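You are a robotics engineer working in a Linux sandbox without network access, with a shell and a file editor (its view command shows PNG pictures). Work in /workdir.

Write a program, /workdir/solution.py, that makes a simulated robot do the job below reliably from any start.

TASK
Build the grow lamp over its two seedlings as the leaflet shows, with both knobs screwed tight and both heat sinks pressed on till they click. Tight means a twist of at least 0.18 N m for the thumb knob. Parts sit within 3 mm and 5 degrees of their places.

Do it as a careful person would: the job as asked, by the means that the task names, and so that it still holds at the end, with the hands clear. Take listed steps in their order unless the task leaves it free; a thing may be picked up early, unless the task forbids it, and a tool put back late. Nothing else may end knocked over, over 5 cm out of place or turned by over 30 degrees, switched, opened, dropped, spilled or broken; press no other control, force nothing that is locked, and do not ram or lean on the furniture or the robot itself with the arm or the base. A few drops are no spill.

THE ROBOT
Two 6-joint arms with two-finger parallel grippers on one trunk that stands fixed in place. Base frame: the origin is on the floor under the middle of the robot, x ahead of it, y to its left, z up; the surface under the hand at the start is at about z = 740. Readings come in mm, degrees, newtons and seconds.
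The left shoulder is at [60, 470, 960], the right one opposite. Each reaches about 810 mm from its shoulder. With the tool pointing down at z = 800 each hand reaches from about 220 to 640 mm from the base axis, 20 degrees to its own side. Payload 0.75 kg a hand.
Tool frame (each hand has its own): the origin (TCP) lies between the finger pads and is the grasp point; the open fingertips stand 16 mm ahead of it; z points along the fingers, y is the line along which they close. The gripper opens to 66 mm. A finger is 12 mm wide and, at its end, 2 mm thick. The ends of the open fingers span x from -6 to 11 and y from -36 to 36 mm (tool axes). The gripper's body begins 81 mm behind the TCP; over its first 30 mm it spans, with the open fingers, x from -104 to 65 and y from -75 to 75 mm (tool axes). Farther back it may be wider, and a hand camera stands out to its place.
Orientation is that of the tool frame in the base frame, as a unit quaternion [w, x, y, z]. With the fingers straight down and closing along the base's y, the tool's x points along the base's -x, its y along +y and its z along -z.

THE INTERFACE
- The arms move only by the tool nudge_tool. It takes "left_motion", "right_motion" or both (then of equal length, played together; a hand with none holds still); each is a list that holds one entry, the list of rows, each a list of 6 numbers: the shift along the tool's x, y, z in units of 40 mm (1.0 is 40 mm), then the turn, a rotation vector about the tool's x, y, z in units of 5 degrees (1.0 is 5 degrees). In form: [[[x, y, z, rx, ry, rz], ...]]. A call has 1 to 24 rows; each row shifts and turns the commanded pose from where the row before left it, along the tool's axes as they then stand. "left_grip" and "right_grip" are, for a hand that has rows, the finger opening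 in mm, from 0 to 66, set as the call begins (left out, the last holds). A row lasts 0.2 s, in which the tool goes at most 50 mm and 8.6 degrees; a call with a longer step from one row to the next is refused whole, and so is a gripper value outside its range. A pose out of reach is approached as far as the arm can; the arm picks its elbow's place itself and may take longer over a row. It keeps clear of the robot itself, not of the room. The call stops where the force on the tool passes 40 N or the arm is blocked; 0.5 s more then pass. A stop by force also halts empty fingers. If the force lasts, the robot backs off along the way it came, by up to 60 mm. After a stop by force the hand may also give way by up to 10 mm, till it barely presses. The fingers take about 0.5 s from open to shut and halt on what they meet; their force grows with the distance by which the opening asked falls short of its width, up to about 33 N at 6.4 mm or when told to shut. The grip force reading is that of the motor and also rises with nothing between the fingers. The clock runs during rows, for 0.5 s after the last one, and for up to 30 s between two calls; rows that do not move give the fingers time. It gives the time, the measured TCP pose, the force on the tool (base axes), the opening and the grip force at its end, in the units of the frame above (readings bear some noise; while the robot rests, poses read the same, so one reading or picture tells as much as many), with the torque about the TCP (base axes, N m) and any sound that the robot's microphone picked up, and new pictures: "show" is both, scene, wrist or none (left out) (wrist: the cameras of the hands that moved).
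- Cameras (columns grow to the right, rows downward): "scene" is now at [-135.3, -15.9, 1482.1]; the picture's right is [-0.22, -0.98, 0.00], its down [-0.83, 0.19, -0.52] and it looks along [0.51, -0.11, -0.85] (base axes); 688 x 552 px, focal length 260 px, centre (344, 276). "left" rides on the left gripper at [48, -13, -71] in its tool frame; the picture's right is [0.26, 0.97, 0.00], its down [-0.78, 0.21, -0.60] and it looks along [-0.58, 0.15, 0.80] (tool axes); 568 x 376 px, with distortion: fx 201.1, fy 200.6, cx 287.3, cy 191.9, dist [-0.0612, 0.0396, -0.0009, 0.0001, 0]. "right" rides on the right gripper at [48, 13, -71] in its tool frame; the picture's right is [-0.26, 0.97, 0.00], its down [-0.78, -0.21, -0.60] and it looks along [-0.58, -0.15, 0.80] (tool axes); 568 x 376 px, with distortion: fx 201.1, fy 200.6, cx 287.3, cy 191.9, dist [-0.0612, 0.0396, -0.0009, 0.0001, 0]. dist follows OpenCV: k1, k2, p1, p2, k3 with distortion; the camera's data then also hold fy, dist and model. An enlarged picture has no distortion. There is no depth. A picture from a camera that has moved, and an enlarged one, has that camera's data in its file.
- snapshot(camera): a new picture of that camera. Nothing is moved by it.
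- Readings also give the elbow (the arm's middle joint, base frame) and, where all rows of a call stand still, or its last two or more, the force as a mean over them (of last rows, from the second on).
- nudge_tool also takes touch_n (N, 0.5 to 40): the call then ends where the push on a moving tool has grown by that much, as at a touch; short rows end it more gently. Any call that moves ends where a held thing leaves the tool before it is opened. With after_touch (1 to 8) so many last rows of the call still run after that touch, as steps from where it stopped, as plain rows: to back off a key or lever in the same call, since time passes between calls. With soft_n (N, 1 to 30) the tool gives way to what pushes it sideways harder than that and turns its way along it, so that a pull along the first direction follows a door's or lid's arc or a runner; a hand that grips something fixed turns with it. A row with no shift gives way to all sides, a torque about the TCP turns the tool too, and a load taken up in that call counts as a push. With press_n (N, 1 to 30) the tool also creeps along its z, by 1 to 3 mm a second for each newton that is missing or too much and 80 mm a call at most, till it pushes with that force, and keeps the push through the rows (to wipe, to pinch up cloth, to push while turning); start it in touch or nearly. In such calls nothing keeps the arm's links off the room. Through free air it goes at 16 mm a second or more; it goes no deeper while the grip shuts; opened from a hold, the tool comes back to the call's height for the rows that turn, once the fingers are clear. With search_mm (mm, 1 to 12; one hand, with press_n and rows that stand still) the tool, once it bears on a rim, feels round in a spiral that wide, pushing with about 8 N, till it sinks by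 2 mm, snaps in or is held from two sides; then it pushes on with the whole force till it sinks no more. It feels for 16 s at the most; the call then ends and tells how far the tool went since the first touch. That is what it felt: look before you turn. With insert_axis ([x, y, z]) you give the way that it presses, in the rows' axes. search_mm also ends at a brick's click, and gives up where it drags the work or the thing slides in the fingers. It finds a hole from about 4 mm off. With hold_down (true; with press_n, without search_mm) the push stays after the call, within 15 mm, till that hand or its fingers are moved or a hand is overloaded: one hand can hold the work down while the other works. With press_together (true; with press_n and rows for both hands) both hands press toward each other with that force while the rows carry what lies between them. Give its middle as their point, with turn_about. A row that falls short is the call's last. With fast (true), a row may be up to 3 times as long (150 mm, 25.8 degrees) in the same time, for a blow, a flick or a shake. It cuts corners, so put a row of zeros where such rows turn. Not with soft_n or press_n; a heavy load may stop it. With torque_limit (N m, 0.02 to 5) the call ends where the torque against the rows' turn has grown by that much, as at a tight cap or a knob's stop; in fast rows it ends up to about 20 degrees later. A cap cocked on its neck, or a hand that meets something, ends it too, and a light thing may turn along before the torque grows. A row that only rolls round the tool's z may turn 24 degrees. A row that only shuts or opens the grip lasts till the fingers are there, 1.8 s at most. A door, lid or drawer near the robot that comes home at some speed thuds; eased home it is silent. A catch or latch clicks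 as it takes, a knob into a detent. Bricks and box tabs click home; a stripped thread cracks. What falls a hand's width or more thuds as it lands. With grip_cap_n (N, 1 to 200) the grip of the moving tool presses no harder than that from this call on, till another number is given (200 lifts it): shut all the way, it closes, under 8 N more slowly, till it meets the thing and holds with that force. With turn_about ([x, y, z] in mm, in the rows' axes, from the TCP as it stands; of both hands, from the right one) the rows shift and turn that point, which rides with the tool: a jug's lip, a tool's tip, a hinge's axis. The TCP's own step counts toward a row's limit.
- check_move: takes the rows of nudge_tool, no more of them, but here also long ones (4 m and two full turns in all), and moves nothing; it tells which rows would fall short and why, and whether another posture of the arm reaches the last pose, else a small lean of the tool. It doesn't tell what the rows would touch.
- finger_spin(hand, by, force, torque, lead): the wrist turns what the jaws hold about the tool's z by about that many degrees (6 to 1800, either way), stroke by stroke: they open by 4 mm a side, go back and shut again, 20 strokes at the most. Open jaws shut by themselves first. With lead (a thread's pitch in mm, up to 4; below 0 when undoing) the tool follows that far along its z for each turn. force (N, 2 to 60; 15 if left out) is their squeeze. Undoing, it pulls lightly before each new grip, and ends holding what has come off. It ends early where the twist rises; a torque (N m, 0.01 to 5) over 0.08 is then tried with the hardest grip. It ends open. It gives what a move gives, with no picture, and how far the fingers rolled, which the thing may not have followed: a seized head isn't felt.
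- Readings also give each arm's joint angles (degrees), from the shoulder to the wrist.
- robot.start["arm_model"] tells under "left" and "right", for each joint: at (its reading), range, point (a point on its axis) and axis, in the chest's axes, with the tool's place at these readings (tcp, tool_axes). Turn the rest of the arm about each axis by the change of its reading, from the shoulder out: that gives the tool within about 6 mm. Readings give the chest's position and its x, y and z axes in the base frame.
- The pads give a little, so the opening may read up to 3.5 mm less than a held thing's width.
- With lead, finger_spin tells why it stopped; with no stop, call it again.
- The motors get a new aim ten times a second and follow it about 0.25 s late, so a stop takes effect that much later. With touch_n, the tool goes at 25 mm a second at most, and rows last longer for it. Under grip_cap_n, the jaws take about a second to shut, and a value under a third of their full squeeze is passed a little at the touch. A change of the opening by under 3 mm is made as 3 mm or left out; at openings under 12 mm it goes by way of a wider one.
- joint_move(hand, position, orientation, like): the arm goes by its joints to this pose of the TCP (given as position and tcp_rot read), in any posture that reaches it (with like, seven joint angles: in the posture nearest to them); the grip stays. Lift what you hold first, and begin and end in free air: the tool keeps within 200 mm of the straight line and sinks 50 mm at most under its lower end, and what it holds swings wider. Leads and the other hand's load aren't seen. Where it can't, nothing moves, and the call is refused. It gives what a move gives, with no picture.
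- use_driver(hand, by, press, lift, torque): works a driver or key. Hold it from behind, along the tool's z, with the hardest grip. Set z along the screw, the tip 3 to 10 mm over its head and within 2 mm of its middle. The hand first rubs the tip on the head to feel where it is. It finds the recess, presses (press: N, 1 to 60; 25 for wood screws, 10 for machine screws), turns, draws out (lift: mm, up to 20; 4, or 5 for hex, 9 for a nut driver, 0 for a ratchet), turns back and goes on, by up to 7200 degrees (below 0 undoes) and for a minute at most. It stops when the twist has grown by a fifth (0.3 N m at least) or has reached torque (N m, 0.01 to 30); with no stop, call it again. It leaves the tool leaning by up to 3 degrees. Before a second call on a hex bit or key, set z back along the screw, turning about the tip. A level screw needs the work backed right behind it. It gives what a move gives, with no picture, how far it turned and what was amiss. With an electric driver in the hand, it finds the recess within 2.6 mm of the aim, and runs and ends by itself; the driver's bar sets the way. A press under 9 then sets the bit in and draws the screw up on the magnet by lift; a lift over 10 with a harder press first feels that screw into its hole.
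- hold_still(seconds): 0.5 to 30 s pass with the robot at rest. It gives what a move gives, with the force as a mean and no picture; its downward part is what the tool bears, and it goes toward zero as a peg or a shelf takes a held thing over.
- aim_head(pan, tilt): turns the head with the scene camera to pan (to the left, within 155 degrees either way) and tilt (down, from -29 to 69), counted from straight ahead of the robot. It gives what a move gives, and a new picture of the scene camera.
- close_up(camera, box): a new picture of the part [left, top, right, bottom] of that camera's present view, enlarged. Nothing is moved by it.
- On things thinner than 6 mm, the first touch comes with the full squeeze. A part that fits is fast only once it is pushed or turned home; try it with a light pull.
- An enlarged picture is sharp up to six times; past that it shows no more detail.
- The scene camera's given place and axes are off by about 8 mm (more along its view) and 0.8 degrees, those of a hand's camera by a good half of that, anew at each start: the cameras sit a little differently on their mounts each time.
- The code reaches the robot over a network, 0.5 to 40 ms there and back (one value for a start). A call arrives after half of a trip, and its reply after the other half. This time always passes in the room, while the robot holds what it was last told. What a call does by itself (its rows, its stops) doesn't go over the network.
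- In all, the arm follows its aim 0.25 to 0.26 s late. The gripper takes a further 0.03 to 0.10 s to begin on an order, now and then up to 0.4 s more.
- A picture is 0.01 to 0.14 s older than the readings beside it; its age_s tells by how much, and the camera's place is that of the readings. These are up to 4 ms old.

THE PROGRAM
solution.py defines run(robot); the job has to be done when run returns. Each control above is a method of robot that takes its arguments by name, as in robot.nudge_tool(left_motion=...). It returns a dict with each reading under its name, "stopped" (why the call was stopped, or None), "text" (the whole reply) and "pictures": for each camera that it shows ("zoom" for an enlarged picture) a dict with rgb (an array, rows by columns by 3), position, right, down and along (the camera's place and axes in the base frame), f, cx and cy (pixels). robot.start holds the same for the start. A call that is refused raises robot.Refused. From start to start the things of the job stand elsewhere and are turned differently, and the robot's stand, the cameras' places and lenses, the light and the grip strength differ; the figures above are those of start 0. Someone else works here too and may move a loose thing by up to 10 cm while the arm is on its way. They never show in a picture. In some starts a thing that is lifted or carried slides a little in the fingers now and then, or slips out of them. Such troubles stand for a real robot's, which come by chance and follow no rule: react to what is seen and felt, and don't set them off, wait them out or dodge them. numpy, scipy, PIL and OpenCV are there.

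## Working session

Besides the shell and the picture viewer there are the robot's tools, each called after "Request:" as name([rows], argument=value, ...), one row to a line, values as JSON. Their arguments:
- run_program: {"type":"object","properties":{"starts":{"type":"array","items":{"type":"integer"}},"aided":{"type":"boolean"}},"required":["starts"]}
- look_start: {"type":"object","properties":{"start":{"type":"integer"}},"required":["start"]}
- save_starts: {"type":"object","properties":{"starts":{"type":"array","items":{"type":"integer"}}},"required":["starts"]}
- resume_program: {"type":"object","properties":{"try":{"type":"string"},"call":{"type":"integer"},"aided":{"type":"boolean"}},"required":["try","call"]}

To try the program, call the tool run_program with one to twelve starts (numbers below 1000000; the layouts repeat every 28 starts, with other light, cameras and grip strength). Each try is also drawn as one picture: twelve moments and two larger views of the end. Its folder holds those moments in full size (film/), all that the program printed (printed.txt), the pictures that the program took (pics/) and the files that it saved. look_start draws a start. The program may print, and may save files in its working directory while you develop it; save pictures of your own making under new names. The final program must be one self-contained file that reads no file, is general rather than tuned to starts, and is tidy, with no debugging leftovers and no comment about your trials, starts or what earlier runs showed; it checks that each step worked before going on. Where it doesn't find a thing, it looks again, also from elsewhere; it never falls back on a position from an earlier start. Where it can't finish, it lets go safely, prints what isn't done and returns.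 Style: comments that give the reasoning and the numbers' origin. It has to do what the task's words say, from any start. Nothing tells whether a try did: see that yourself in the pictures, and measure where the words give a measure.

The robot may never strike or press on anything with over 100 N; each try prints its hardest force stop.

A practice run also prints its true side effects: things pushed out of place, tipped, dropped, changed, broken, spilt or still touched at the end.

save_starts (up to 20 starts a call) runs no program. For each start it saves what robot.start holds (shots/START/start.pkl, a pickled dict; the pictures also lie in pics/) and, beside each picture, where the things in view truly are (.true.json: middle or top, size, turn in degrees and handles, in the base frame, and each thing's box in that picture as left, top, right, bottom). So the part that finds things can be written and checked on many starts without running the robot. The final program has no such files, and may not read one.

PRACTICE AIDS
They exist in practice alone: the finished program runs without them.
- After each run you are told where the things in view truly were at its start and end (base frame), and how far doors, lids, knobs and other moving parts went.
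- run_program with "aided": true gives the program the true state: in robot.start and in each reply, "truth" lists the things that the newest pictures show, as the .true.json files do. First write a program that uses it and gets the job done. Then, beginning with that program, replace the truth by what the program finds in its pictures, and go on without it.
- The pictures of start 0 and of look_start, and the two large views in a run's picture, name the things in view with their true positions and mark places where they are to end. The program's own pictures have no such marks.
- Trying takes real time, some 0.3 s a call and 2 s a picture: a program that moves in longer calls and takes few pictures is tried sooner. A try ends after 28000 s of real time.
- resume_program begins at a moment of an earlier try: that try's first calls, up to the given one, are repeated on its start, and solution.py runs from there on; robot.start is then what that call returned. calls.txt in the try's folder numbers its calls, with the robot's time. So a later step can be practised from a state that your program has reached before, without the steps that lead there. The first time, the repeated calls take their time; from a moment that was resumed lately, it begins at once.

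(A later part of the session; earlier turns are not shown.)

Request:
run_program(starts=[0], aided=true)

```text
start 0: the program ran to its end; ended at 214 s after 158 calls; force stops 0; side effects: gl pot1 is still touched; picture: runs/011_start0/film.png
truly, at the start (base frame, mm): lamp base middle [445.0, -40.0, 759.0], turned -90.0 degrees; pot saucer middle [315.0, -71.0, 757.0], turned -102.0 degrees; lamp bar middle [556.0, -50.0, 747.0], turned -91.0 degrees; square post middle [537.0, 171.0, 832.0], turned -104.0 degrees; seedling pot middle [309.0, 104.0, 780.0], turned 62.0 degrees; lamp shade middle [663.0, -270.0, 762.0], turned -71.0 degrees; light module middle [365.0, 189.0, 749.0], turned 5.0 degrees; square post middle [601.0, 154.0, 832.0], turned -104.0 degrees; seedling pot middle [457.0, 178.0, 780.0], turned -167.0 degrees; lamp shade middle [366.0, -366.0, 762.0], turned 135.0 degrees; light module middle [293.0, -300.0, 749.0], turned 141.0 degrees; thumb knob middle [497.0, -312.0, 753.0], turned 81.0 degrees; heat sink middle [475.0, -232.0, 755.0], turned -110.0 degrees; thumb knob middle [558.0, -252.0, 753.0], turned 113.0 degrees; heat sink middle [340.0, -228.0, 755.0], turned 150.0 degrees; post holder middle [569.0, 163.0, 754.0], turned -104.0 degrees
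truly, at the end (base frame, mm): lamp base middle [445.0, -40.0, 759.0], turned -90.0 degrees; pot saucer middle [446.0, -39.0, 771.0], turned -90.0 degrees; lamp bar middle [556.0, -50.0, 747.0], turned -91.0 degrees; square post middle [537.0, 171.0, 832.0], turned -104.0 degrees; seedling pot middle [447.0, -92.0, 798.0], turned 45.0 degrees; lamp shade middle [663.0, -270.0, 762.0], turned -71.0 degrees; light module middle [365.0, 189.0, 749.0], turned 5.0 degrees; square post middle [601.0, 154.0, 832.0], turned -104.0 degrees; seedling pot middle [413.0, -24.0, 838.0], turned -149.0 degrees; lamp shade middle [366.0, -366.0, 762.0], turned 135.0 degrees; light module middle [293.0, -300.0, 749.0], turned 141.0 degrees; thumb knob middle [497.0, -312.0, 753.0], turned 81.0 degrees; heat sink middle [475.0, -232.0, 755.0], turned -110.0 degrees; thumb knob middle [558.0, -252.0, 753.0], turned 113.0 degrees; heat sink middle [340.0, -228.0, 755.0], turned 150.0 degrees; post holder middle [569.0, 163.0, 754.0], turned -104.0 degrees
truly, parts that move: brown carton right bottom flap turns from 90 (shut) to 0 (open) degrees: -0 at the start, -0 to -0 on the way, -0 at the end
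FAILED Trouble('the pot is not seen in the fingers')
```

```bash
cd /workdir && ls && wc -l src/* dev/*.py && cat runs/011_start0/out.txt | cut -c1-200 | tail -n 150
```

```text
build.sh
dev
lay.py
pics
runs
shots
solution.py
src
start0
    79 src/00_head.py
   144 src/10_shapes.py
   129 src/15_parts.py
   172 src/20_vision.py
   177 src/30_arm.py
   210 src/40_rig.py
   281 src/50_handling.py
    38 src/60_job.py
    13 dev/an3.py
    24 dev/an5.py
     4 dev/an6.py
    12 dev/an7.py
    61 dev/base.py
    26 dev/d1.py
    45 dev/d2.py
    16 dev/d3.py
    23 dev/d4.py
    13 dev/d5.py
    28 dev/d6.py
    13 dev/data.py
    29 dev/e1.py
    32 dev/e2.py
    20 dev/e3.py
    36 dev/e4.py
    27 dev/e5.py
    34 dev/e6.py
    54 dev/geo1.py
    38 dev/geo2.py
    19 dev/kin0.py
    45 dev/lib0.py
    14 dev/rect.py
    13 dev/sheet.py
    18 dev/show.py
    20 dev/stub.py
    91 dev/vis0.py
   120 dev/wrap.py
  2118 total
   6     8 calibrate base[445 -40 740]
   8    13   fit#0 base 0.73 [451.81 -35.24 746.72] yaw -88.8 tilt 1.7 d [-0.9 -2.1  1.5  1.6 -0.3 -0.3]
  10    19   fit#1 base 0.84 [434.51 -37.42 740.54] yaw -89.8 tilt 1.7 d [ 0.  -0.5  0.5 -1.6 -0.4  0. ]
  12    22   fit#2 base 0.88 [443.39 -36.34 739.42] yaw -89.2 tilt 0.1 d [ 0.1  0.2 -0.6  0.1 -0.   0. ]
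  14    26   fit#3 base 0.92 [443.96 -36.41 740.05] yaw -89.0 tilt 0.5 d [-0.1 -0.3  0.  -0.4  0.4  0.1]
  16    30   fit#4 base 0.83 [443.86 -36.75 739.23] yaw -89.1 tilt 0.4 d [-0.6  0.9 -0.8  0.2  0.3  0.3]
  18    34   fit#5 base 0.72 [442.81 -36.19 741.11] yaw -89.5 tilt 0.2 d [-0.5 -0.3  1.1  0.1  0.2 -0.1]
  20    37   fit#6 base 0.66 [443.52 -38.9  737.51] yaw -89.5 tilt 0.4 d [ 3.5  0.7 -2.5  0.2 -0.3 -0.2]
  23    47   fit#7 base 0.69 [444.13 -42.26 735.57] yaw -87.3 tilt 1.4 d [-0.1 -2.8  5.3 -0.7  1.2  0.6]
  25    52   fit#8 base 0.77 [454.44 -44.08 744.19] yaw -91.4 tilt 1.1 d [-0.8  0.3  0.7 -0.1  1.1 -0.3]
  27    56   fit#9 base 0.80 [452.84 -36.78 740.75] yaw -90.0 tilt 0.6 d [-0.9  0.4  0.8  0.6 -0.3 -0.2]
  29    60   fit#10 base 0.84 [447.56 -41.87 742.24] yaw -90.3 tilt 0.6 d [ 0.2  0.   1.3  0.3 -0.5 -0.1]
  31    64   fit#11 base 0.75 [450.87 -37.82 740.87] yaw -89.6 tilt 1.3 d [-0.2 -1.6  0.9 -1.3  0.3 -0.3]
  33    68   fit#12 base 0.76 [451.41 -43.32 741.53] yaw -90.1 tilt 0.6 d [ 0.3  0.8 -1.1  0.6  0.2 -0. ]
  35    71   fit#13 base 0.79 [451.13 -41.75 739.28] yaw -89.9 tilt 0.6 d [-0.4  0.7 -0.7 -0.6  0.3  0.1]
  35    71 base [449.27 -42.98 740.    -0.    -0.   -90.11]
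  35    71 right [-1.15  0.12 -0.25  1.63  0.32 -0.46] [ 3.96  1.66  2.18 -0.1   0.57 -0.01]
  35    71 left [-0.26  0.65 -0.81  0.42 -0.33 -2.62] [-2.87 -0.66 -3.19 -0.39  0.08  0.07]
  35    71 CHECKPOINT 0 call 35
  35    71 mount saucer place[449 -43 754]
  35    71   plan saucer[315 -71 740] place[449 -43 754] -> (1.31,R,(90,0,0),place[449 -43 754],(90,0,0))
  35    71   pick R saucer[315 -71 740] (90,0,0)
  38    82     fit#14 saucer 0.76 [320.15 -72.83 741.34] yaw -101.7 tilt 0.6 d [ 0.7  5.4  1.3 -0.5 -0.1  0.3]
  39    84     line z796.6 err [-3.25  0.31 -0.61] [-0.5  -0.05 -0.08] F [-2.0, -2.7, 3.0] 32.0
  40    85     settle 1 err [0.42 0.65 0.07] [ 0.03 -0.39  0.01]
  41    87     line z775.3 err [1.06 0.9  1.87] [ 0.21 -0.16  0.05] F [0.6, 2.5, 3.0] 32.0
  42    88     settle 1 err [-0.15 -0.27 -0.53] [-0.15  0.24  0.15]
  43    89     grip (0, 200, 4) 10.9 33.1
  44    91     line z800.7 err [-0.19 -1.53 -3.75] [-0.34  0.35  0.11] F [0.0, -1.0, -6.8] 10.9
  44    91   put R place[449 -43 754] (90,0,0)
  46    94     fit#15 saucer 0.71 [450.88 -44.73 772.48] yaw -90.0 tilt 0.2 d [ 0.  -0.1 -0.  -0.1  0.2  0.1]
  47    94     fit#16 base 0.78 [449.47 -42.93 740.4 ] yaw -90.1 tilt 0.3 d [-0.   0.3  0.4 -0.3  0.1  0. ]
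  47    94     lower R place[450 -43 755] [449.3 -43.1 784.3]
  48    95       line z799.3 err [ 1.16  0.87 -0.42] [-0.01 -0.1   0.25] F [-12.5, -14.9, 1.4] 10.9
  49    96       line z795.3 err [-2.14 -0.54 -1.99] [-0.14  0.45  0.21] F [14.5, 16.3, -4.0] 10.9
  54   100       settle 5 err [ 0.76  0.6  -0.34] [ 0.08 -0.46 -0.07]
  55   101       line z784.3 err [0.73 1.47 4.99] [ 0.4  -0.33  0.39] F [-8.8, -11.8, 3.6] 10.9
  56   102       line z795.3 err [-0.17  0.13  1.59] [0.02 0.11 0.26] F [11.9, 13.4, -4.1] 10.9
  56   102     -> False
  56   102     lower R place[450 -43 755] [449.3 -43.1 784.3]
  57   103       line z799.3 err [-0.56 -0.25  0.29] [-0.13  0.11  0.36] F [-0.9, -0.4, -5.6] 10.9
  58   104       line z795.3 err [-1.51 -0.33 -1.69] [0.1  0.06 0.12] F [0.7, 0.6, 1.8] 10.9
  63   108       settle 5 err [0.85 0.62 0.58] [ 0.31 -0.43 -0.19]
  64   109       line z784.3 err [2.19 2.43 6.18] [ 0.41 -0.46 -0.13] F [-1.9, -3.4, 9.0] 10.9
  65   110       line z795.3 err [ 0.9   0.73 -0.73] [ 0.21 -0.14 -0.02] F [2.8, 4.2, -5.5] 10.9
  65   110     -> False
  65   110     lower R place[450 -43 755] [449.3 -43.1 784.3]
  66   111       line z799.3 err [-1.22 -0.71 -1.99] [-0.24  0.36  0.11] F [6.2, 6.2, -4.2] 10.9
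  67   112       line z795.3 err [ 1.17 -0.13  1.26] [-0.03 -0.31 -0.38] F [2.3, 0.3, 2.1] 10.9
  72   116       settle 5 err [1.16 0.99 4.28] [ 0.01 -0.07 -0.08]
  73   117       line z784.3 err [2.44 2.68 6.48] [ 0.47 -0.54  0.09] F [4.1, 4.3, 14.2] 10.9
  74   118       line z795.3 err [2.61 2.86 2.58] [ 0.41 -0.35  0.01] F [3.4, 2.8, -4.5] 10.9
  74   118     -> False
  76   120     fit#17 saucer 0.69 [450.52 -40.85 776.21] yaw -90.1 tilt 0.4 d [-0.  -0.   0.1  0.  -0.3  0.1]
  77   120     fit#18 base 0.79 [449.48 -42.82 740.65] yaw -90.1 tilt 0.4 d [-0.1  0.   0.3 -0.1 -0.  -0. ]
  77   120     lower R place[450 -43 755] [449.3 -43.  784.4]
  78   121       line z799.4 err [ 1.54  0.25 -1.16] [-0.03 -0.23  0.08] F [-5.7, -6.3, 1.0] 10.9
  79   122       line z795.4 err [-0.25  0.92 -0.01] [ 0.26  0.16 -0.05] F [5.9, 6.3, -0.6] 10.9
  84   126       settle 5 err [ 0.04  0.91 -0.22] [0.04 0.2  0.14]
  85   127       line z784.4 err [1.96 1.01 5.33] [ 0.15 -0.39  0.19] F [1.3, 0.3, 7.9] 10.9
  86   128       line z795.4 err [1.69 0.86 3.13] [ 0.19 -0.4  -0.03] F [13.4, 14.1, -3.3] 10.9
  86   128     -> False
  86   128     lower R place[450 -43 755] [449.3 -43.  784.4]
  87   129       line z799.4 err [-0.86 -1.5  -0.35] [-0.36  0.07 -0.37] F [4.4, 4.9, -6.1] 10.9
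  88   130       line z795.4 err [0.77 2.01 3.47] [ 0.49 -0.39 -0.01] F [-9.1, -10.7, 1.3] 10.9
  93   134       settle 5 err [ 0.9  -0.06  0.13] [-0.22 -0.17  0.17]
  94   135       line z784.4 err [1.55 1.53 5.55] [ 0.37 -0.34  0.11] F [-3.9, -4.0, 6.0] 10.9
  95   136       line z795.4 err [-0.06 -0.13 -2.05] [-0.09  0.09  0.  ] F [-1.1, -1.2, -6.1] 10.9
  95   136     -> False
  95   136     lower R place[450 -43 755] [449.3 -43.  784.4]
  96   137       line z799.4 err [-1.75 -1.55 -2.43] [-0.38  0.49  0.1 ] F [4.6, 4.8, -5.7] 10.9
  97   138       line z795.4 err [-0.38 -1.93 -0.05] [-0.44  0.12  0.08] F [-11.5, -12.8, 1.6] 10.9
 102   142       settle 5 err [-0.76 -0.37  0.17] [-0.11  0.15  0.06]
 103   144       line z784.4 err [0.89 0.11 0.24] [ 0.16 -0.28  0.05] F [6.8, 7.1, 6.6] 10.9
 104   144       line z783.4 err [0.96 0.74 1.54] [ 0.19 -0.18  0.04] F [-12.9, -16.0, 0.3] 10.9
 104   144   let_go R saucer
 106   146     grip (32,) 32.0 0.2
 107   148     line z816.5 err [ 0.74  0.63 -1.08] [ 0.13 -0.12 -0.02] F [-0.8, -0.8, -5.5] 32.0
 108   148     fit#19 saucer 0.68 [450.46 -42.08 755.05] yaw -90.1 tilt 0.9 d [-0.  -0.1 -0.6 -1.  -0.1  0. ]
 108   148   sits R saucer[450 -42 755] place[450 -43 755] -> True
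 108   148 CHECKPOINT 1 call 108
 108   148 mount pot place[450 -94 757]
 108   148   plan pot[309 104 740] place[450 -94 757] -> (2.07,R,(0,10,0),place[450 -94 757],(135,10,0))
 108   148   plan pot[457 178 740] place[450 -94 757] -> (6.28,L,(225,30,0),place[450 -94 757],(30,30,0))
 108   148   pick R pot[309 104 740] (0,10,0)
 110   152     fit#20 pot 0.84 [314.95 102.29 739.5 ] yaw 62.0 tilt 0.1 d [ 1.3 -6.1 -0.5  0.1 -0.  -0. ]
 111   154     line z842.3 err [-2.21  1.61  1.05] [0.15 0.24 0.15] F [-7.2, -16.5, 0.5] 66.0
 112   155     settle 1 err [ 0.26 -0.04 -0.45] [-0.08  0.32  0.  ]
 113   157     line z793.3 err [ 0.74 -0.47  0.23] [-0.13  0.17  0.01] F [1.6, 3.3, 3.7] 66.0
 118   161     settle 5 err [-1.96 -1.51 -3.34] [-0.3   0.72 -0.17]
 119   163     grip (0, 15, 4) 51.7 12.7
 120   164     line z816.4 err [ 0.4   1.38 -2.38] [ 0.06 -0.02  0.33] F [1.4, 3.3, -5.3] 51.7
 120   164   put R place[450 -94 757] (135,10,0)
 122   168     fit#21 pot 0.61 [449.87 -55.5  806.79] yaw 44.8 tilt 0.7 d [ 0.1 -0.3  0.6  0.  -0.1 -0. ]
 123   168     fit#22 saucer 0.69 [450.39 -42.02 754.44] yaw -90.1 tilt 0.9 d [-0.1 -0.1 -0.6 -0.1  0.  -0.1]
 123   168     lower R place[450 -94 757] [447.6 -97.1 803.1]
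 124   170       line z822.1 err [-0.02  0.54 -2.97] [ 0.11  0.2  -0.05] F [10.8, 11.6, -3.9] 51.7
 125   171       line z818.1 err [ 0.5  -0.59  0.81] [-0.04 -0.07  0.03] F [9.6, 10.0, -3.7] 51.7
 130   175       settle 5 err [-0.37  0.11 -0.78] [ 0.11  0.17 -0.15]
 131   176       line z807.1 err [-0.08  0.79  1.81] [ 0.12  0.13 -0.13] F [-1.6, -0.4, 2.9] 51.7
 132   178       line z802.1 err [0.34 0.05 6.3 ] [-0.04  0.07 -0.06] F [-2.7, -4.1, 10.0] 51.7
 133   179       line z818.1 err [ 0.02  0.12 -0.81] [-0.16  0.02  0.09] F [2.3, 2.8, -5.4] 51.7
 133   179     -> False
 133   179     lower R place[450 -94 757] [447.6 -97.1 803.1]
 134   180       line z822.1 err [-1.86 -0.26 -2.79] [-0.21  0.58 -0.01] F [7.8, 8.5, -4.3] 51.7
 135   180       line z818.1 err [-0.   -0.06  0.01] [-0.   -0.08  0.12] F [9.0, 8.8, -4.5] 51.7
 138   183       settle 3 err [-0.07  0.18  1.01] [ 0.04 -0.09  0.26]
 139   184       line z807.1 err [-1.62 -1.27 -0.22] [-0.38  0.46 -0.04] F [0.3, 0.2, 2.6] 51.7
 140   185       line z802.1 err [-0.2  -0.97  0.58] [-0.17  0.03 -0.03] F [2.8, 3.6, 9.5] 51.7
 140   185   let_go R pot
 142   188     grip (66.0,) 65.8 0.1
 143   190     line z861.9 err [-0.49 -1.69 -3.85] [-0.64  0.33  0.05] F [-0.4, -1.0, -5.4] 65.8
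 144   190     fit#23 pot 0.75 [450.23 -95.12 757.33] yaw 44.6 tilt 0.1 d [ 0.5 -0.1  0.9 -0.  -0.2 -0. ]
 144   190   sits R pot[450 -95 757] place[450 -94 757] -> True
 144   190 CHECKPOINT 2 call 144
 144   190 mount pot place[451  10 757]
 144   190   plan pot[457 178 740] place[451  10 757] -> (3.83,L,(105,10,0),place[451  10 757],(45,10,0))
 144   190   pick L pot[457 178 740] (105,10,0)
 147   199     fit#24 pot 0.65 [459.65 176.81 739.04] yaw -167.0 tilt 0.3 d [-2.3  1.8 -1.   0.2  0.2 -0. ]
 148   200     line z841.8 err [-1.12 -1.65 -0.18] [-0.1   0.1  -0.25] F [-8.0, 4.0, 2.6] 66.0
 150   202     settle 2 err [-0.41  0.96 -0.22] [ 0.37  0.31 -0.39]
 151   204     line z792.8 err [-0.24 -0.98  0.92] [0.04 0.01 0.1 ] F [2.0, -1.9, 3.0] 66.0
 154   206     settle 3 err [-0.34  0.25  0.18] [0.08 0.38 0.1 ]
 155   208     grip (0, 15, 4) 51.5 13.1
 156   210     line z819.1 err [-0.7   0.54 -3.16] [0.28 0.55 0.27] F [2.4, -1.4, -5.4] 51.5
 156   210   put L place[451  10 757] (45,10,0)
 158   214     fit#25 pot 0.33 [417.21 -24.91 795.92] yaw -149.8 tilt 1.0 d [-0.2  1.3 -1.8  0.1 -0.3  0. ]
 158   214     fit#26 pot 0.40 [416.   -24.79 796.21] yaw -149.8 tilt 1.8 d [-0.   1.7 -1.5  0.6 -1.3  0. ]
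 158   214     TROUBLE the pot is not seen in the fingers
 158   214 END the pot is not seen in the fingers
 158   214 cpu 13
```

```bash
cd /workdir && cat src/00_head.py src/10_shapes.py src/15_parts.py
```

```text
import copy
import itertools
import re

import cv2
import numpy as np
from scipy import ndimage
from scipy.optimize import least_squares
from scipy.spatial.transform import Rotation

inv = np.linalg.inv
norm = np.linalg.norm
TABLE = 740.0  # height of the work top (task text)
UP = np.array([0.0, 0.0, 1.0])


class Trouble(Exception):
    """A step did not work out."""


# ---------------------------------------------------------------- poses (mm, degrees)

def turn(vector):
    return cv2.Rodrigues(np.radians(np.asarray(vector, float)))[0]


def turn_of(rot):
    return np.degrees(Rotation.from_matrix(rot).as_rotvec())


def pose(at=(0, 0, 0), by=(0, 0, 0)):
    """4x4 pose from a position and a rotation (vector or matrix)."""
    m = np.eye(4)
    m[:3, :3] = by if np.ndim(by) == 2 else turn(by)
    m[:3, 3] = at
    return m


def apply(m, points):
    return np.asarray(points) @ m[:3, :3].T + m[:3, 3]


def shifted(m, by):
    return pose(by) @ m


def raised(m, height):
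    return shifted(m, height * UP)


def yaw_of(m):
    return np.degrees(np.arctan2(m[1, 0], m[0, 0]))


def tilt_of(m):
    return np.degrees(np.arccos(np.clip(m[2, 2], -1, 1)))


def upright(at, yaw=0.0):
    return pose(at, (0, 0, yaw))


def wrap(angle, period=360.0):
    return (angle + period / 2) % period - period / 2


def between(a, b, part):
    """The pose that part of the straight way from a to b."""
    return pose(a[:3, 3] + part * (b[:3, 3] - a[:3, 3]),
                turn(part * turn_of(b[:3, :3] @ a[:3, :3].T)) @ a[:3, :3])


def tool_pose(at, heading=0.0, lean=0.0):
    """Fingers down, then leant towards heading; they close level, across the heading.

    The hand camera looks along the heading. With a positive lean it hangs under the fingers.
    """
    return pose(at, turn((0, 0, heading)) @ turn((0, 180 - lean, 0)))


# ---------------------------------------------------------------- shapes

# In Lab: the direction in which each colour differs from the table and the other parts.
BLACK, WHITE, GREEN, BLUE = (-1, 0, 0), (0.6, 0, -0.8), (-0.3, -0.95, 0), (-0.5, 0, -0.87)
PINK, CLAY, WOOD, STEEL = (0, 0.87, -0.5), (-0.45, 0.85, 0.25), (-0.7, 0.3, 0.65), (0, 0, 0)


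class Edges:
    """Edge samples: place, direction, outward direction, expected colour step, weight."""

    def __init__(self, table):
        self.table = table
        self.at, self.along, self.out, self.hue = (table[:, i:i + 3] for i in (0, 3, 6, 9))
        self.weight = table[:, 12]

    def only(self, keep):
        return Edges(self.table[keep])


class Solid:
    """A profile swept round an upright axis, or round a rectangle of half sizes core.

    The profile runs counter-clockwise in (radius, height). Each point carries the weight of its ring of
    edges where that is an outline and where it is a crease, and that of the side edges up to the next point.
    lobes is the height of eight waves round it.
    """

    def __init__(self, hue, profile, at=(0, 0), core=None, spacing=2.5, lobes=0.0):
        self.hue, self.at, self.core, self.spacing, self.lobes = hue, np.array([*at, 0.0]), core, spacing, lobes
        self.profile = np.array([[*point, 0, 0, 0][:5] for point in profile], float)
        self.corner = self.profile[:, :2].min(0) - 0.2
        cells = np.round((self.profile[:, :2] - self.corner) * 10).astype(np.int32)
        filled = cv2.fillPoly(np.zeros(cells.max(0)[::-1] + 3, np.uint8), [cells], 1)
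        self.filled = cv2.erode(filled, np.ones((3, 3), np.uint8)) > 0
        self.hull = np.vstack([self.ring(r, z)[0] + self.at for r, z in self.profile[:, :2] if r > 0])

    def radius(self, points):
        x, y = points[..., 0] - self.at[0], points[..., 1] - self.at[1]
        if self.core is None:
            return np.hypot(x, y) - (self.lobes and self.lobes * np.cos(8 * np.arctan2(y, x)))
        return np.maximum(np.maximum(np.abs(x) - self.core[0], np.abs(y) - self.core[1]), 0)

    def contains(self, points):
        rows, columns = self.filled.shape
        r = np.clip((np.maximum(self.radius(points), 0.2) - self.corner[0]) * 10 + 0.5, 0, columns - 1)
        z = np.clip((points[..., 2] - self.corner[1]) * 10 + 0.5, 0, rows - 1)
        return self.filled[z.astype(int), r.astype(int)]

    def ring(self, r, z):
        """Points round the solid and the level outward direction at each."""
        if self.core is None:
            angle = np.linspace(0, 2 * np.pi, max(12, int(2 * np.pi * r / self.spacing)), endpoint=False)
            out = np.column_stack([np.cos(angle), np.sin(angle), 0 * angle])
            points = (r + self.lobes * np.cos(8 * angle))[:, None] * out + z * UP
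            out = np.cross(np.roll(points, -1, 0) - np.roll(points, 1, 0), UP) if self.lobes else out
            return points, out / norm(out, axis=1)[:, None]
        points, outs = [], []
        for axis, sign in itertools.product((0, 1), (-1, 1)):
            half = self.core[1 - axis] + r
            count = max(3, int(2 * half / self.spacing))
            out = np.tile(sign * np.eye(3)[axis], (count, 1))
            points.append((self.core[axis] + r) * out + z * UP
                          + np.outer(np.linspace(-half, half, count + 2)[1:-1], np.eye(3)[1 - axis]))
            outs.append(out)
        return np.vstack(points), np.vstack(outs)

    def edges(self, eye):
        """Rows of edge samples that face the eye; an edge is an outline where only one of its faces does."""
        eye, rows = eye - self.at, [np.zeros((0, 13))]

        def add(points, along, first, second, outline, crease):
            facing = sum(((eye - points) * face).sum(1) > 0 for face in (first, second))
            weight = np.choose(facing, [0, outline, crease])
            rows.append(np.column_stack([points + self.at, along + 0 * points, first + second + 0 * points,
                                         np.outer(facing == 1, self.hue), weight])[weight > 0])

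        run = np.roll(self.profile[:, :2], -1, 0) - self.profile[:, :2]
        normals = run[:, ::-1] * (1, -1) / norm(run, axis=1)[:, None]
        for i, (r, z, outline, crease, side) in enumerate(self.profile):
            (nr, nz), (dr, dz) = normals[i], run[i]
            if outline or crease:
                points, out = self.ring(r, z)
                add(points, np.cross(UP, out), normals[i - 1, 0] * out + normals[i - 1, 1] * UP, nr * out + nz * UP,
                    outline, crease)
            if not side:
                continue
            part = np.linspace(0, 1, max(2, int(norm(run[i]) / self.spacing)) + 2)[1:-1, None]
            if self.core is not None:
                for sx, sy in itertools.product((-1, 1), (-1, 1)):
                    out = np.array([sx, sy, 0])
                    points = out * (*self.core, 0) + (r + part * dr) * out + (z + part * dz) * UP
                    add(points, dr * out + dz * UP, np.array([sx * nr, 0, nz]), np.array([0, sy * nr, nz]), side,
                        0.3 * side)
                continue
            grazing = (r - nz * (eye[2] - z) / nr) / np.hypot(*eye[:2])
            for sign in (-1, 1) if abs(grazing) < 0.9 else ():
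                angle = np.arctan2(eye[1], eye[0]) + sign * np.arccos(grazing)
                out = np.array([np.cos(angle), np.sin(angle), 0])
                row = np.r_[dr * out + dz * UP, nr * out + nz * UP, self.hue, side]
                rows.append(np.column_stack([self.at + (r + part * dr) * out + (z + part * dz) * UP,
                                             np.tile(row, (len(part), 1))]))
        return np.vstack(rows)


class Shape:
    """Solids with upright bores (x, y, radius) through them. The origin is the middle of the foot."""

    def __init__(self, *solids, bores=()):
        self.solids, self.bores = solids, bores
        self.hull = np.vstack([solid.hull for solid in solids])
        self.low, self.high = self.hull.min(0) - 0.5, self.hull.max(0) + 0.5

    def contains(self, points, hue=None):
        inside = np.zeros(points.shape[:-1], bool)
        for solid in self.solids:
            if hue is None or solid.hue == hue:
                inside |= solid.contains(points)
        for x, y, r in self.bores:
            inside &= np.hypot(points[..., 0] - x, points[..., 1] - y) > r + 0.1
        return inside

    def hides(self, points, eye, hue=None, sign=1):
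        """Whether the shape lies on the way from each point to the eye (sign -1: behind the point)."""
        ray = sign * (eye - points) / norm(eye - points, axis=1)[:, None] + 1e-9
        ends = np.sort([(self.low - points) / ray, (self.high - points) / ray], axis=0)
        enter, leave = np.maximum(ends[0].max(1), 0.8), ends[1].min(1)
        hit = enter < leave
        depth = enter[hit, None] + np.outer((leave - enter)[hit], np.linspace(0, 1, 40) ** 1.5)
        hit[hit] = self.contains(points[hit, None] + depth[..., None] * ray[hit, None], hue).any(1)
        return hit

    def edges(self, eye):
        tables = []
        for solid in self.solids:
            edges = Edges(solid.edges(eye))
            # An outline that lies over more of the same colour is only a crease.
            own = edges.hue.any(1) & self.hides(edges.at + 0.5 * edges.out, eye, solid.hue, -1)
            edges.hue[own] = 0
            edges.weight[own] *= 0.4
            tables.append(edges.table)
        edges = Edges(np.vstack(tables))
        return edges.only(~self.hides(edges.at + 0.1 * edges.out, eye))



# ---------------------------------------------------------------- the parts (sizes measured in close-ups)

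HOLE, STUD = 52.0, 118.0  # from the lamp's middle to its big holes and to its posts
PLATE, SHOULDER, POST_TOP, BAR_TOP = 14.5, 140.0, 164.0, 14.0


class Kind:
    """A sort of part: its shape, and how it is gripped.

    symmetry is the turn that leaves it looking the same (0: round); keyed says that its turn counts at its
    place. tip is the lowest height on it that the fingertips may go to; headings and offsets list the grips.
    """

    def __init__(self, name, shape, symmetry=0, keyed=False, width=0.0, tip=0.0, headings=range(0, 360, 15),
                 offsets=(0,), force=200, bulk=None):
        self.name, self.shape, self.symmetry, self.keyed = name, shape, symmetry, keyed
        self.width, self.tip, self.headings, self.offsets, self.force = width, tip, headings, offsets, force
        self.bulk = [solid.hull for solid in shape.solids + ((bulk,) if bulk else ())]
        self.height = max(hull[:, 2].max() for hull in self.bulk)
        self.opening = min(66.0, width + 20)
        self.surround = 35 if name == "bar" else shape.high[0] * 1.25 + 15  # how much round its place is looked at

    def grip(self, heading, lean, offset=0.0):
        """The tool's pose in the part's frame. The pads bear 9 mm ahead of the TCP and end 16 mm ahead of it."""
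        c, s = np.cos(np.radians(lean)), np.sin(np.radians(lean))
        return upright((0, 0, 0), heading) @ tool_pose((-offset - 9 * s, 0, self.tip + 16 * c + 6 * s), 0, lean)


BASE = Kind("base", Shape(
    Solid(WHITE, [(0, 0), (3.6, 0), (6, 2.4, .4), (6, PLATE - 2.4, .4), (3.6, PLATE, .4), (0, PLATE)],
          core=(130, 44), spacing=6),
    Solid(WHITE, [(5.8, 14), (9, 14), (9, 20.5, .2, .2), (5.8, 20.5, .2, .3)], core=(90, 33), spacing=6),
    *[Solid(BLACK, [(10.3, 10), (14.3, 10), (14.3, PLATE, 1, 1, 1), (14.3, 38, 1, .5), (12.3, 38, 0, .3),
                    (10.3, 36, 0, .3)], (x, 0), (0, 0)) for x in (-STUD, STUD)]), 180)

SAUCER = Kind("saucer", Shape(
    Solid(GREEN, [(0, 0), (7.3, 0), (8, 1, 1), (8, 12.2, 1), (7.2, 13, 1), (5.3, 13, 0, .3), (5.3, 2.5), (0, 2.5)],
          core=(87, 30), spacing=4),
    *[Solid(GREEN, [(21.4, 2.5, 0, .2), (24, 2.5, 0, .2), (24, 12.5, .7, .7), (21.4, 12.5, .7, .7)], (x, 0))
      for x in (-HOLE, HOLE)],
    Solid(GREEN, [(0, 2.5), (6, 2.5), (6, 33.3, .4, .3), (0, 34)], core=(0, 9.5))),
    180, True, width=12, tip=14, headings=(90, 270))

# Only the pot is fitted in pictures, but its leaves take room. It is thin plastic, so the grip is capped.
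POT = Kind("pot", Shape(
    Solid(CLAY, [(0, 0), (20.1, 0, 1, 0, 1), (24.3, 38.5), (26.2, 38.5, 1, .3, 1), (26.2, 50.5, 1, .5),
                 (24.1, 50.5, 0, 1), (24.1, 46), (0, 46)])),
    width=52.4, tip=33, force=15, bulk=Solid(GREEN, [(0, 50), (30, 50), (30, 80), (0, 80)]))

POST = Kind("post", Shape(
    Solid(STEEL, [(0, 0), (10, 0, 1, .5, .5), (10, SHOULDER - .5, 1, 1), (0, SHOULDER)], core=(0, 0)),
    Solid(STEEL, [(0, SHOULDER), (3.6, SHOULDER, 0, 0, .5), (3.6, 162, .3, 0, .5), (2.95, POST_TOP, 1, .5),
                  (0, POST_TOP)], spacing=1.2)),
    90, True, width=20, tip=105, headings=(0, 90, 180, 270))

HOLDER = Kind("post holder", Shape(
    Solid(WOOD, [(0, 0), (5, 0, 1), (5, 10, 1, .3), (0, 10)], core=(17, 53), spacing=4),
    *[Solid(WOOD, [(11.7, 9), (16.7, 9, 0, 0, .5), (16.7, 28, .5, .5), (11.7, 28, 0, .7)], (0, y), (0, 0))
      for y in (-33, 33)]), 180)

BAR_BORES = [(sign * x, 0, r) for sign in (-1, 1) for x, r in ((HOLE, 18.2), (STUD, 4.2))]
BAR = Kind("bar", Shape(
    Solid(WHITE, [(0, 0), (5, 0, .7, 0, .5), (5, BAR_TOP, .7, .3), (0, BAR_TOP)], core=(129, 21), spacing=5),
    *[Solid(WHITE, [(r, 0, .3, .3), (r + 2, 0), (r + 2, BAR_TOP), (r, BAR_TOP, 1, 1)], (x, y), spacing=1 + r / 12)
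      for x, y, r in BAR_BORES], bores=BAR_BORES),
    180, True, width=52, tip=1.5, headings=(0, 180), offsets=(0, 30, 60, 90, 115))

KNOB = Kind("knob", Shape(
    Solid(BLACK, [(0, 0), (9, 0, 1, .5, 1), (9, 15), (0, 15)], spacing=1.5),
    Solid(BLACK, [(0, 13.5), (13.8, 13.5, 1, .2), (13.8, 24.8, 1, .2), (12.6, 26, 1, .2), (0, 26)],
          spacing=1.2, lobes=0.7)),
    45, width=28.5, tip=11)

SHADE = Kind("shade", Shape(
    Solid(BLACK, [(14, 0), (16.4, 0, 1), (17.9, 1.5, 1, 0, 1), (17.9, 26), (23, 26, 1, .2, 1), (23, 37, 1, .4),
                  (20, 37, 0, .2, 1), (20, 42.5, 1, .2), (18.5, 44, 1, .4), (14.5, 44, 0, .3), (13.3, 42.8, 0, .3),
                  (13.3, 36), (8.8, 36, .5, .3), (8.8, 26, .5, .3)])),
    width=46, tip=27.5)

MODULE = Kind("light module", Shape(
    Solid(PINK, [(0, 0), (12, 0, 1), (13, 1, 1, 0, 1), (13, 17, 1, .2), (12, 18, 1, .2), (9, 18, 0, 1),
                 (6, 18, 0, 1), (3, 18, 0, 1), (0, 18)], spacing=2)),
    width=26, tip=9)

SINK = Kind("heat sink", Shape(
    Solid(BLUE, [(0, 17), (20.4, 17), (20.4, 0), (24, 0, 1, .5, 1), (24, 22, 1, .3), (0, 22)]),
    *[Solid(BLUE, [(0, 21), (1, 21, 0, 0, .3), (1, 31, .7, .4), (0, 31)], (6 * i, 0), (0, half - 1), spacing=3.5)
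      for i, half in enumerate((14, 19.7, 22.6, 23.6, 22.6, 19.7, 14), -3)]),
    180, True, width=48, tip=4)

# Sections of one finger: z, x from and to, y from and to (outwards from its pad); tool axes.
FINGER = [(17, -6.5, 7.5, 0, 3), (-25, -17, 19, 1.5, 20), (-50, -24, 26, 3, 29), (-64, -28, 30, 4, 31)]


def finger_sections(gap, side):
    return np.array([[(x, side * (gap / 2 + y), z) for x in (x0, x1) for y in (y0, y1)]
                     for z, x0, x1, y0, y1 in FINGER], float)


def grid(*spans, pitch=14.0):
    """Points that fill a box."""
    return np.array(list(itertools.product(*[np.linspace(a, b, int(np.ceil((b - a) / pitch)) + 1) for a, b in spans])))


# The gripper behind its fingers, with some room to spare: finger rail, camera bracket, camera, motor.
BODY = np.vstack([grid((-36, 36), (-80, 80), (-74, -74)), grid((-24, 24), (-80, 80), (-112, -112)),
                  grid((-109, -36), (-48, 48), (-76, -76)), grid((-109, -109), (-48, 48), (-140, -90)),
                  grid((40, 70), (-36, 36), (-60, -60)), grid((72, 72), (-36, 36), (-115, -74)),
                  grid((45, 45), (-42, 42), (-225, -120))])


def gripper_points(gap):
    corners = np.array([finger_sections(gap, side) for side in (-1, 1)])
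    fingers = np.linspace(corners[:, :-1], corners[:, 1:], 4).reshape(-1, 3)
    return np.vstack([fingers - (0, 0, 1), BODY])


class Thing:
    """A part as last seen."""

    def __init__(self, kind, m):
        self.kind, self.pose = kind, m
        self.measured = self.fitted = False  # seen by a hand's camera; built in

    @property
    def at(self):
        return self.pose[:3, 3]
```

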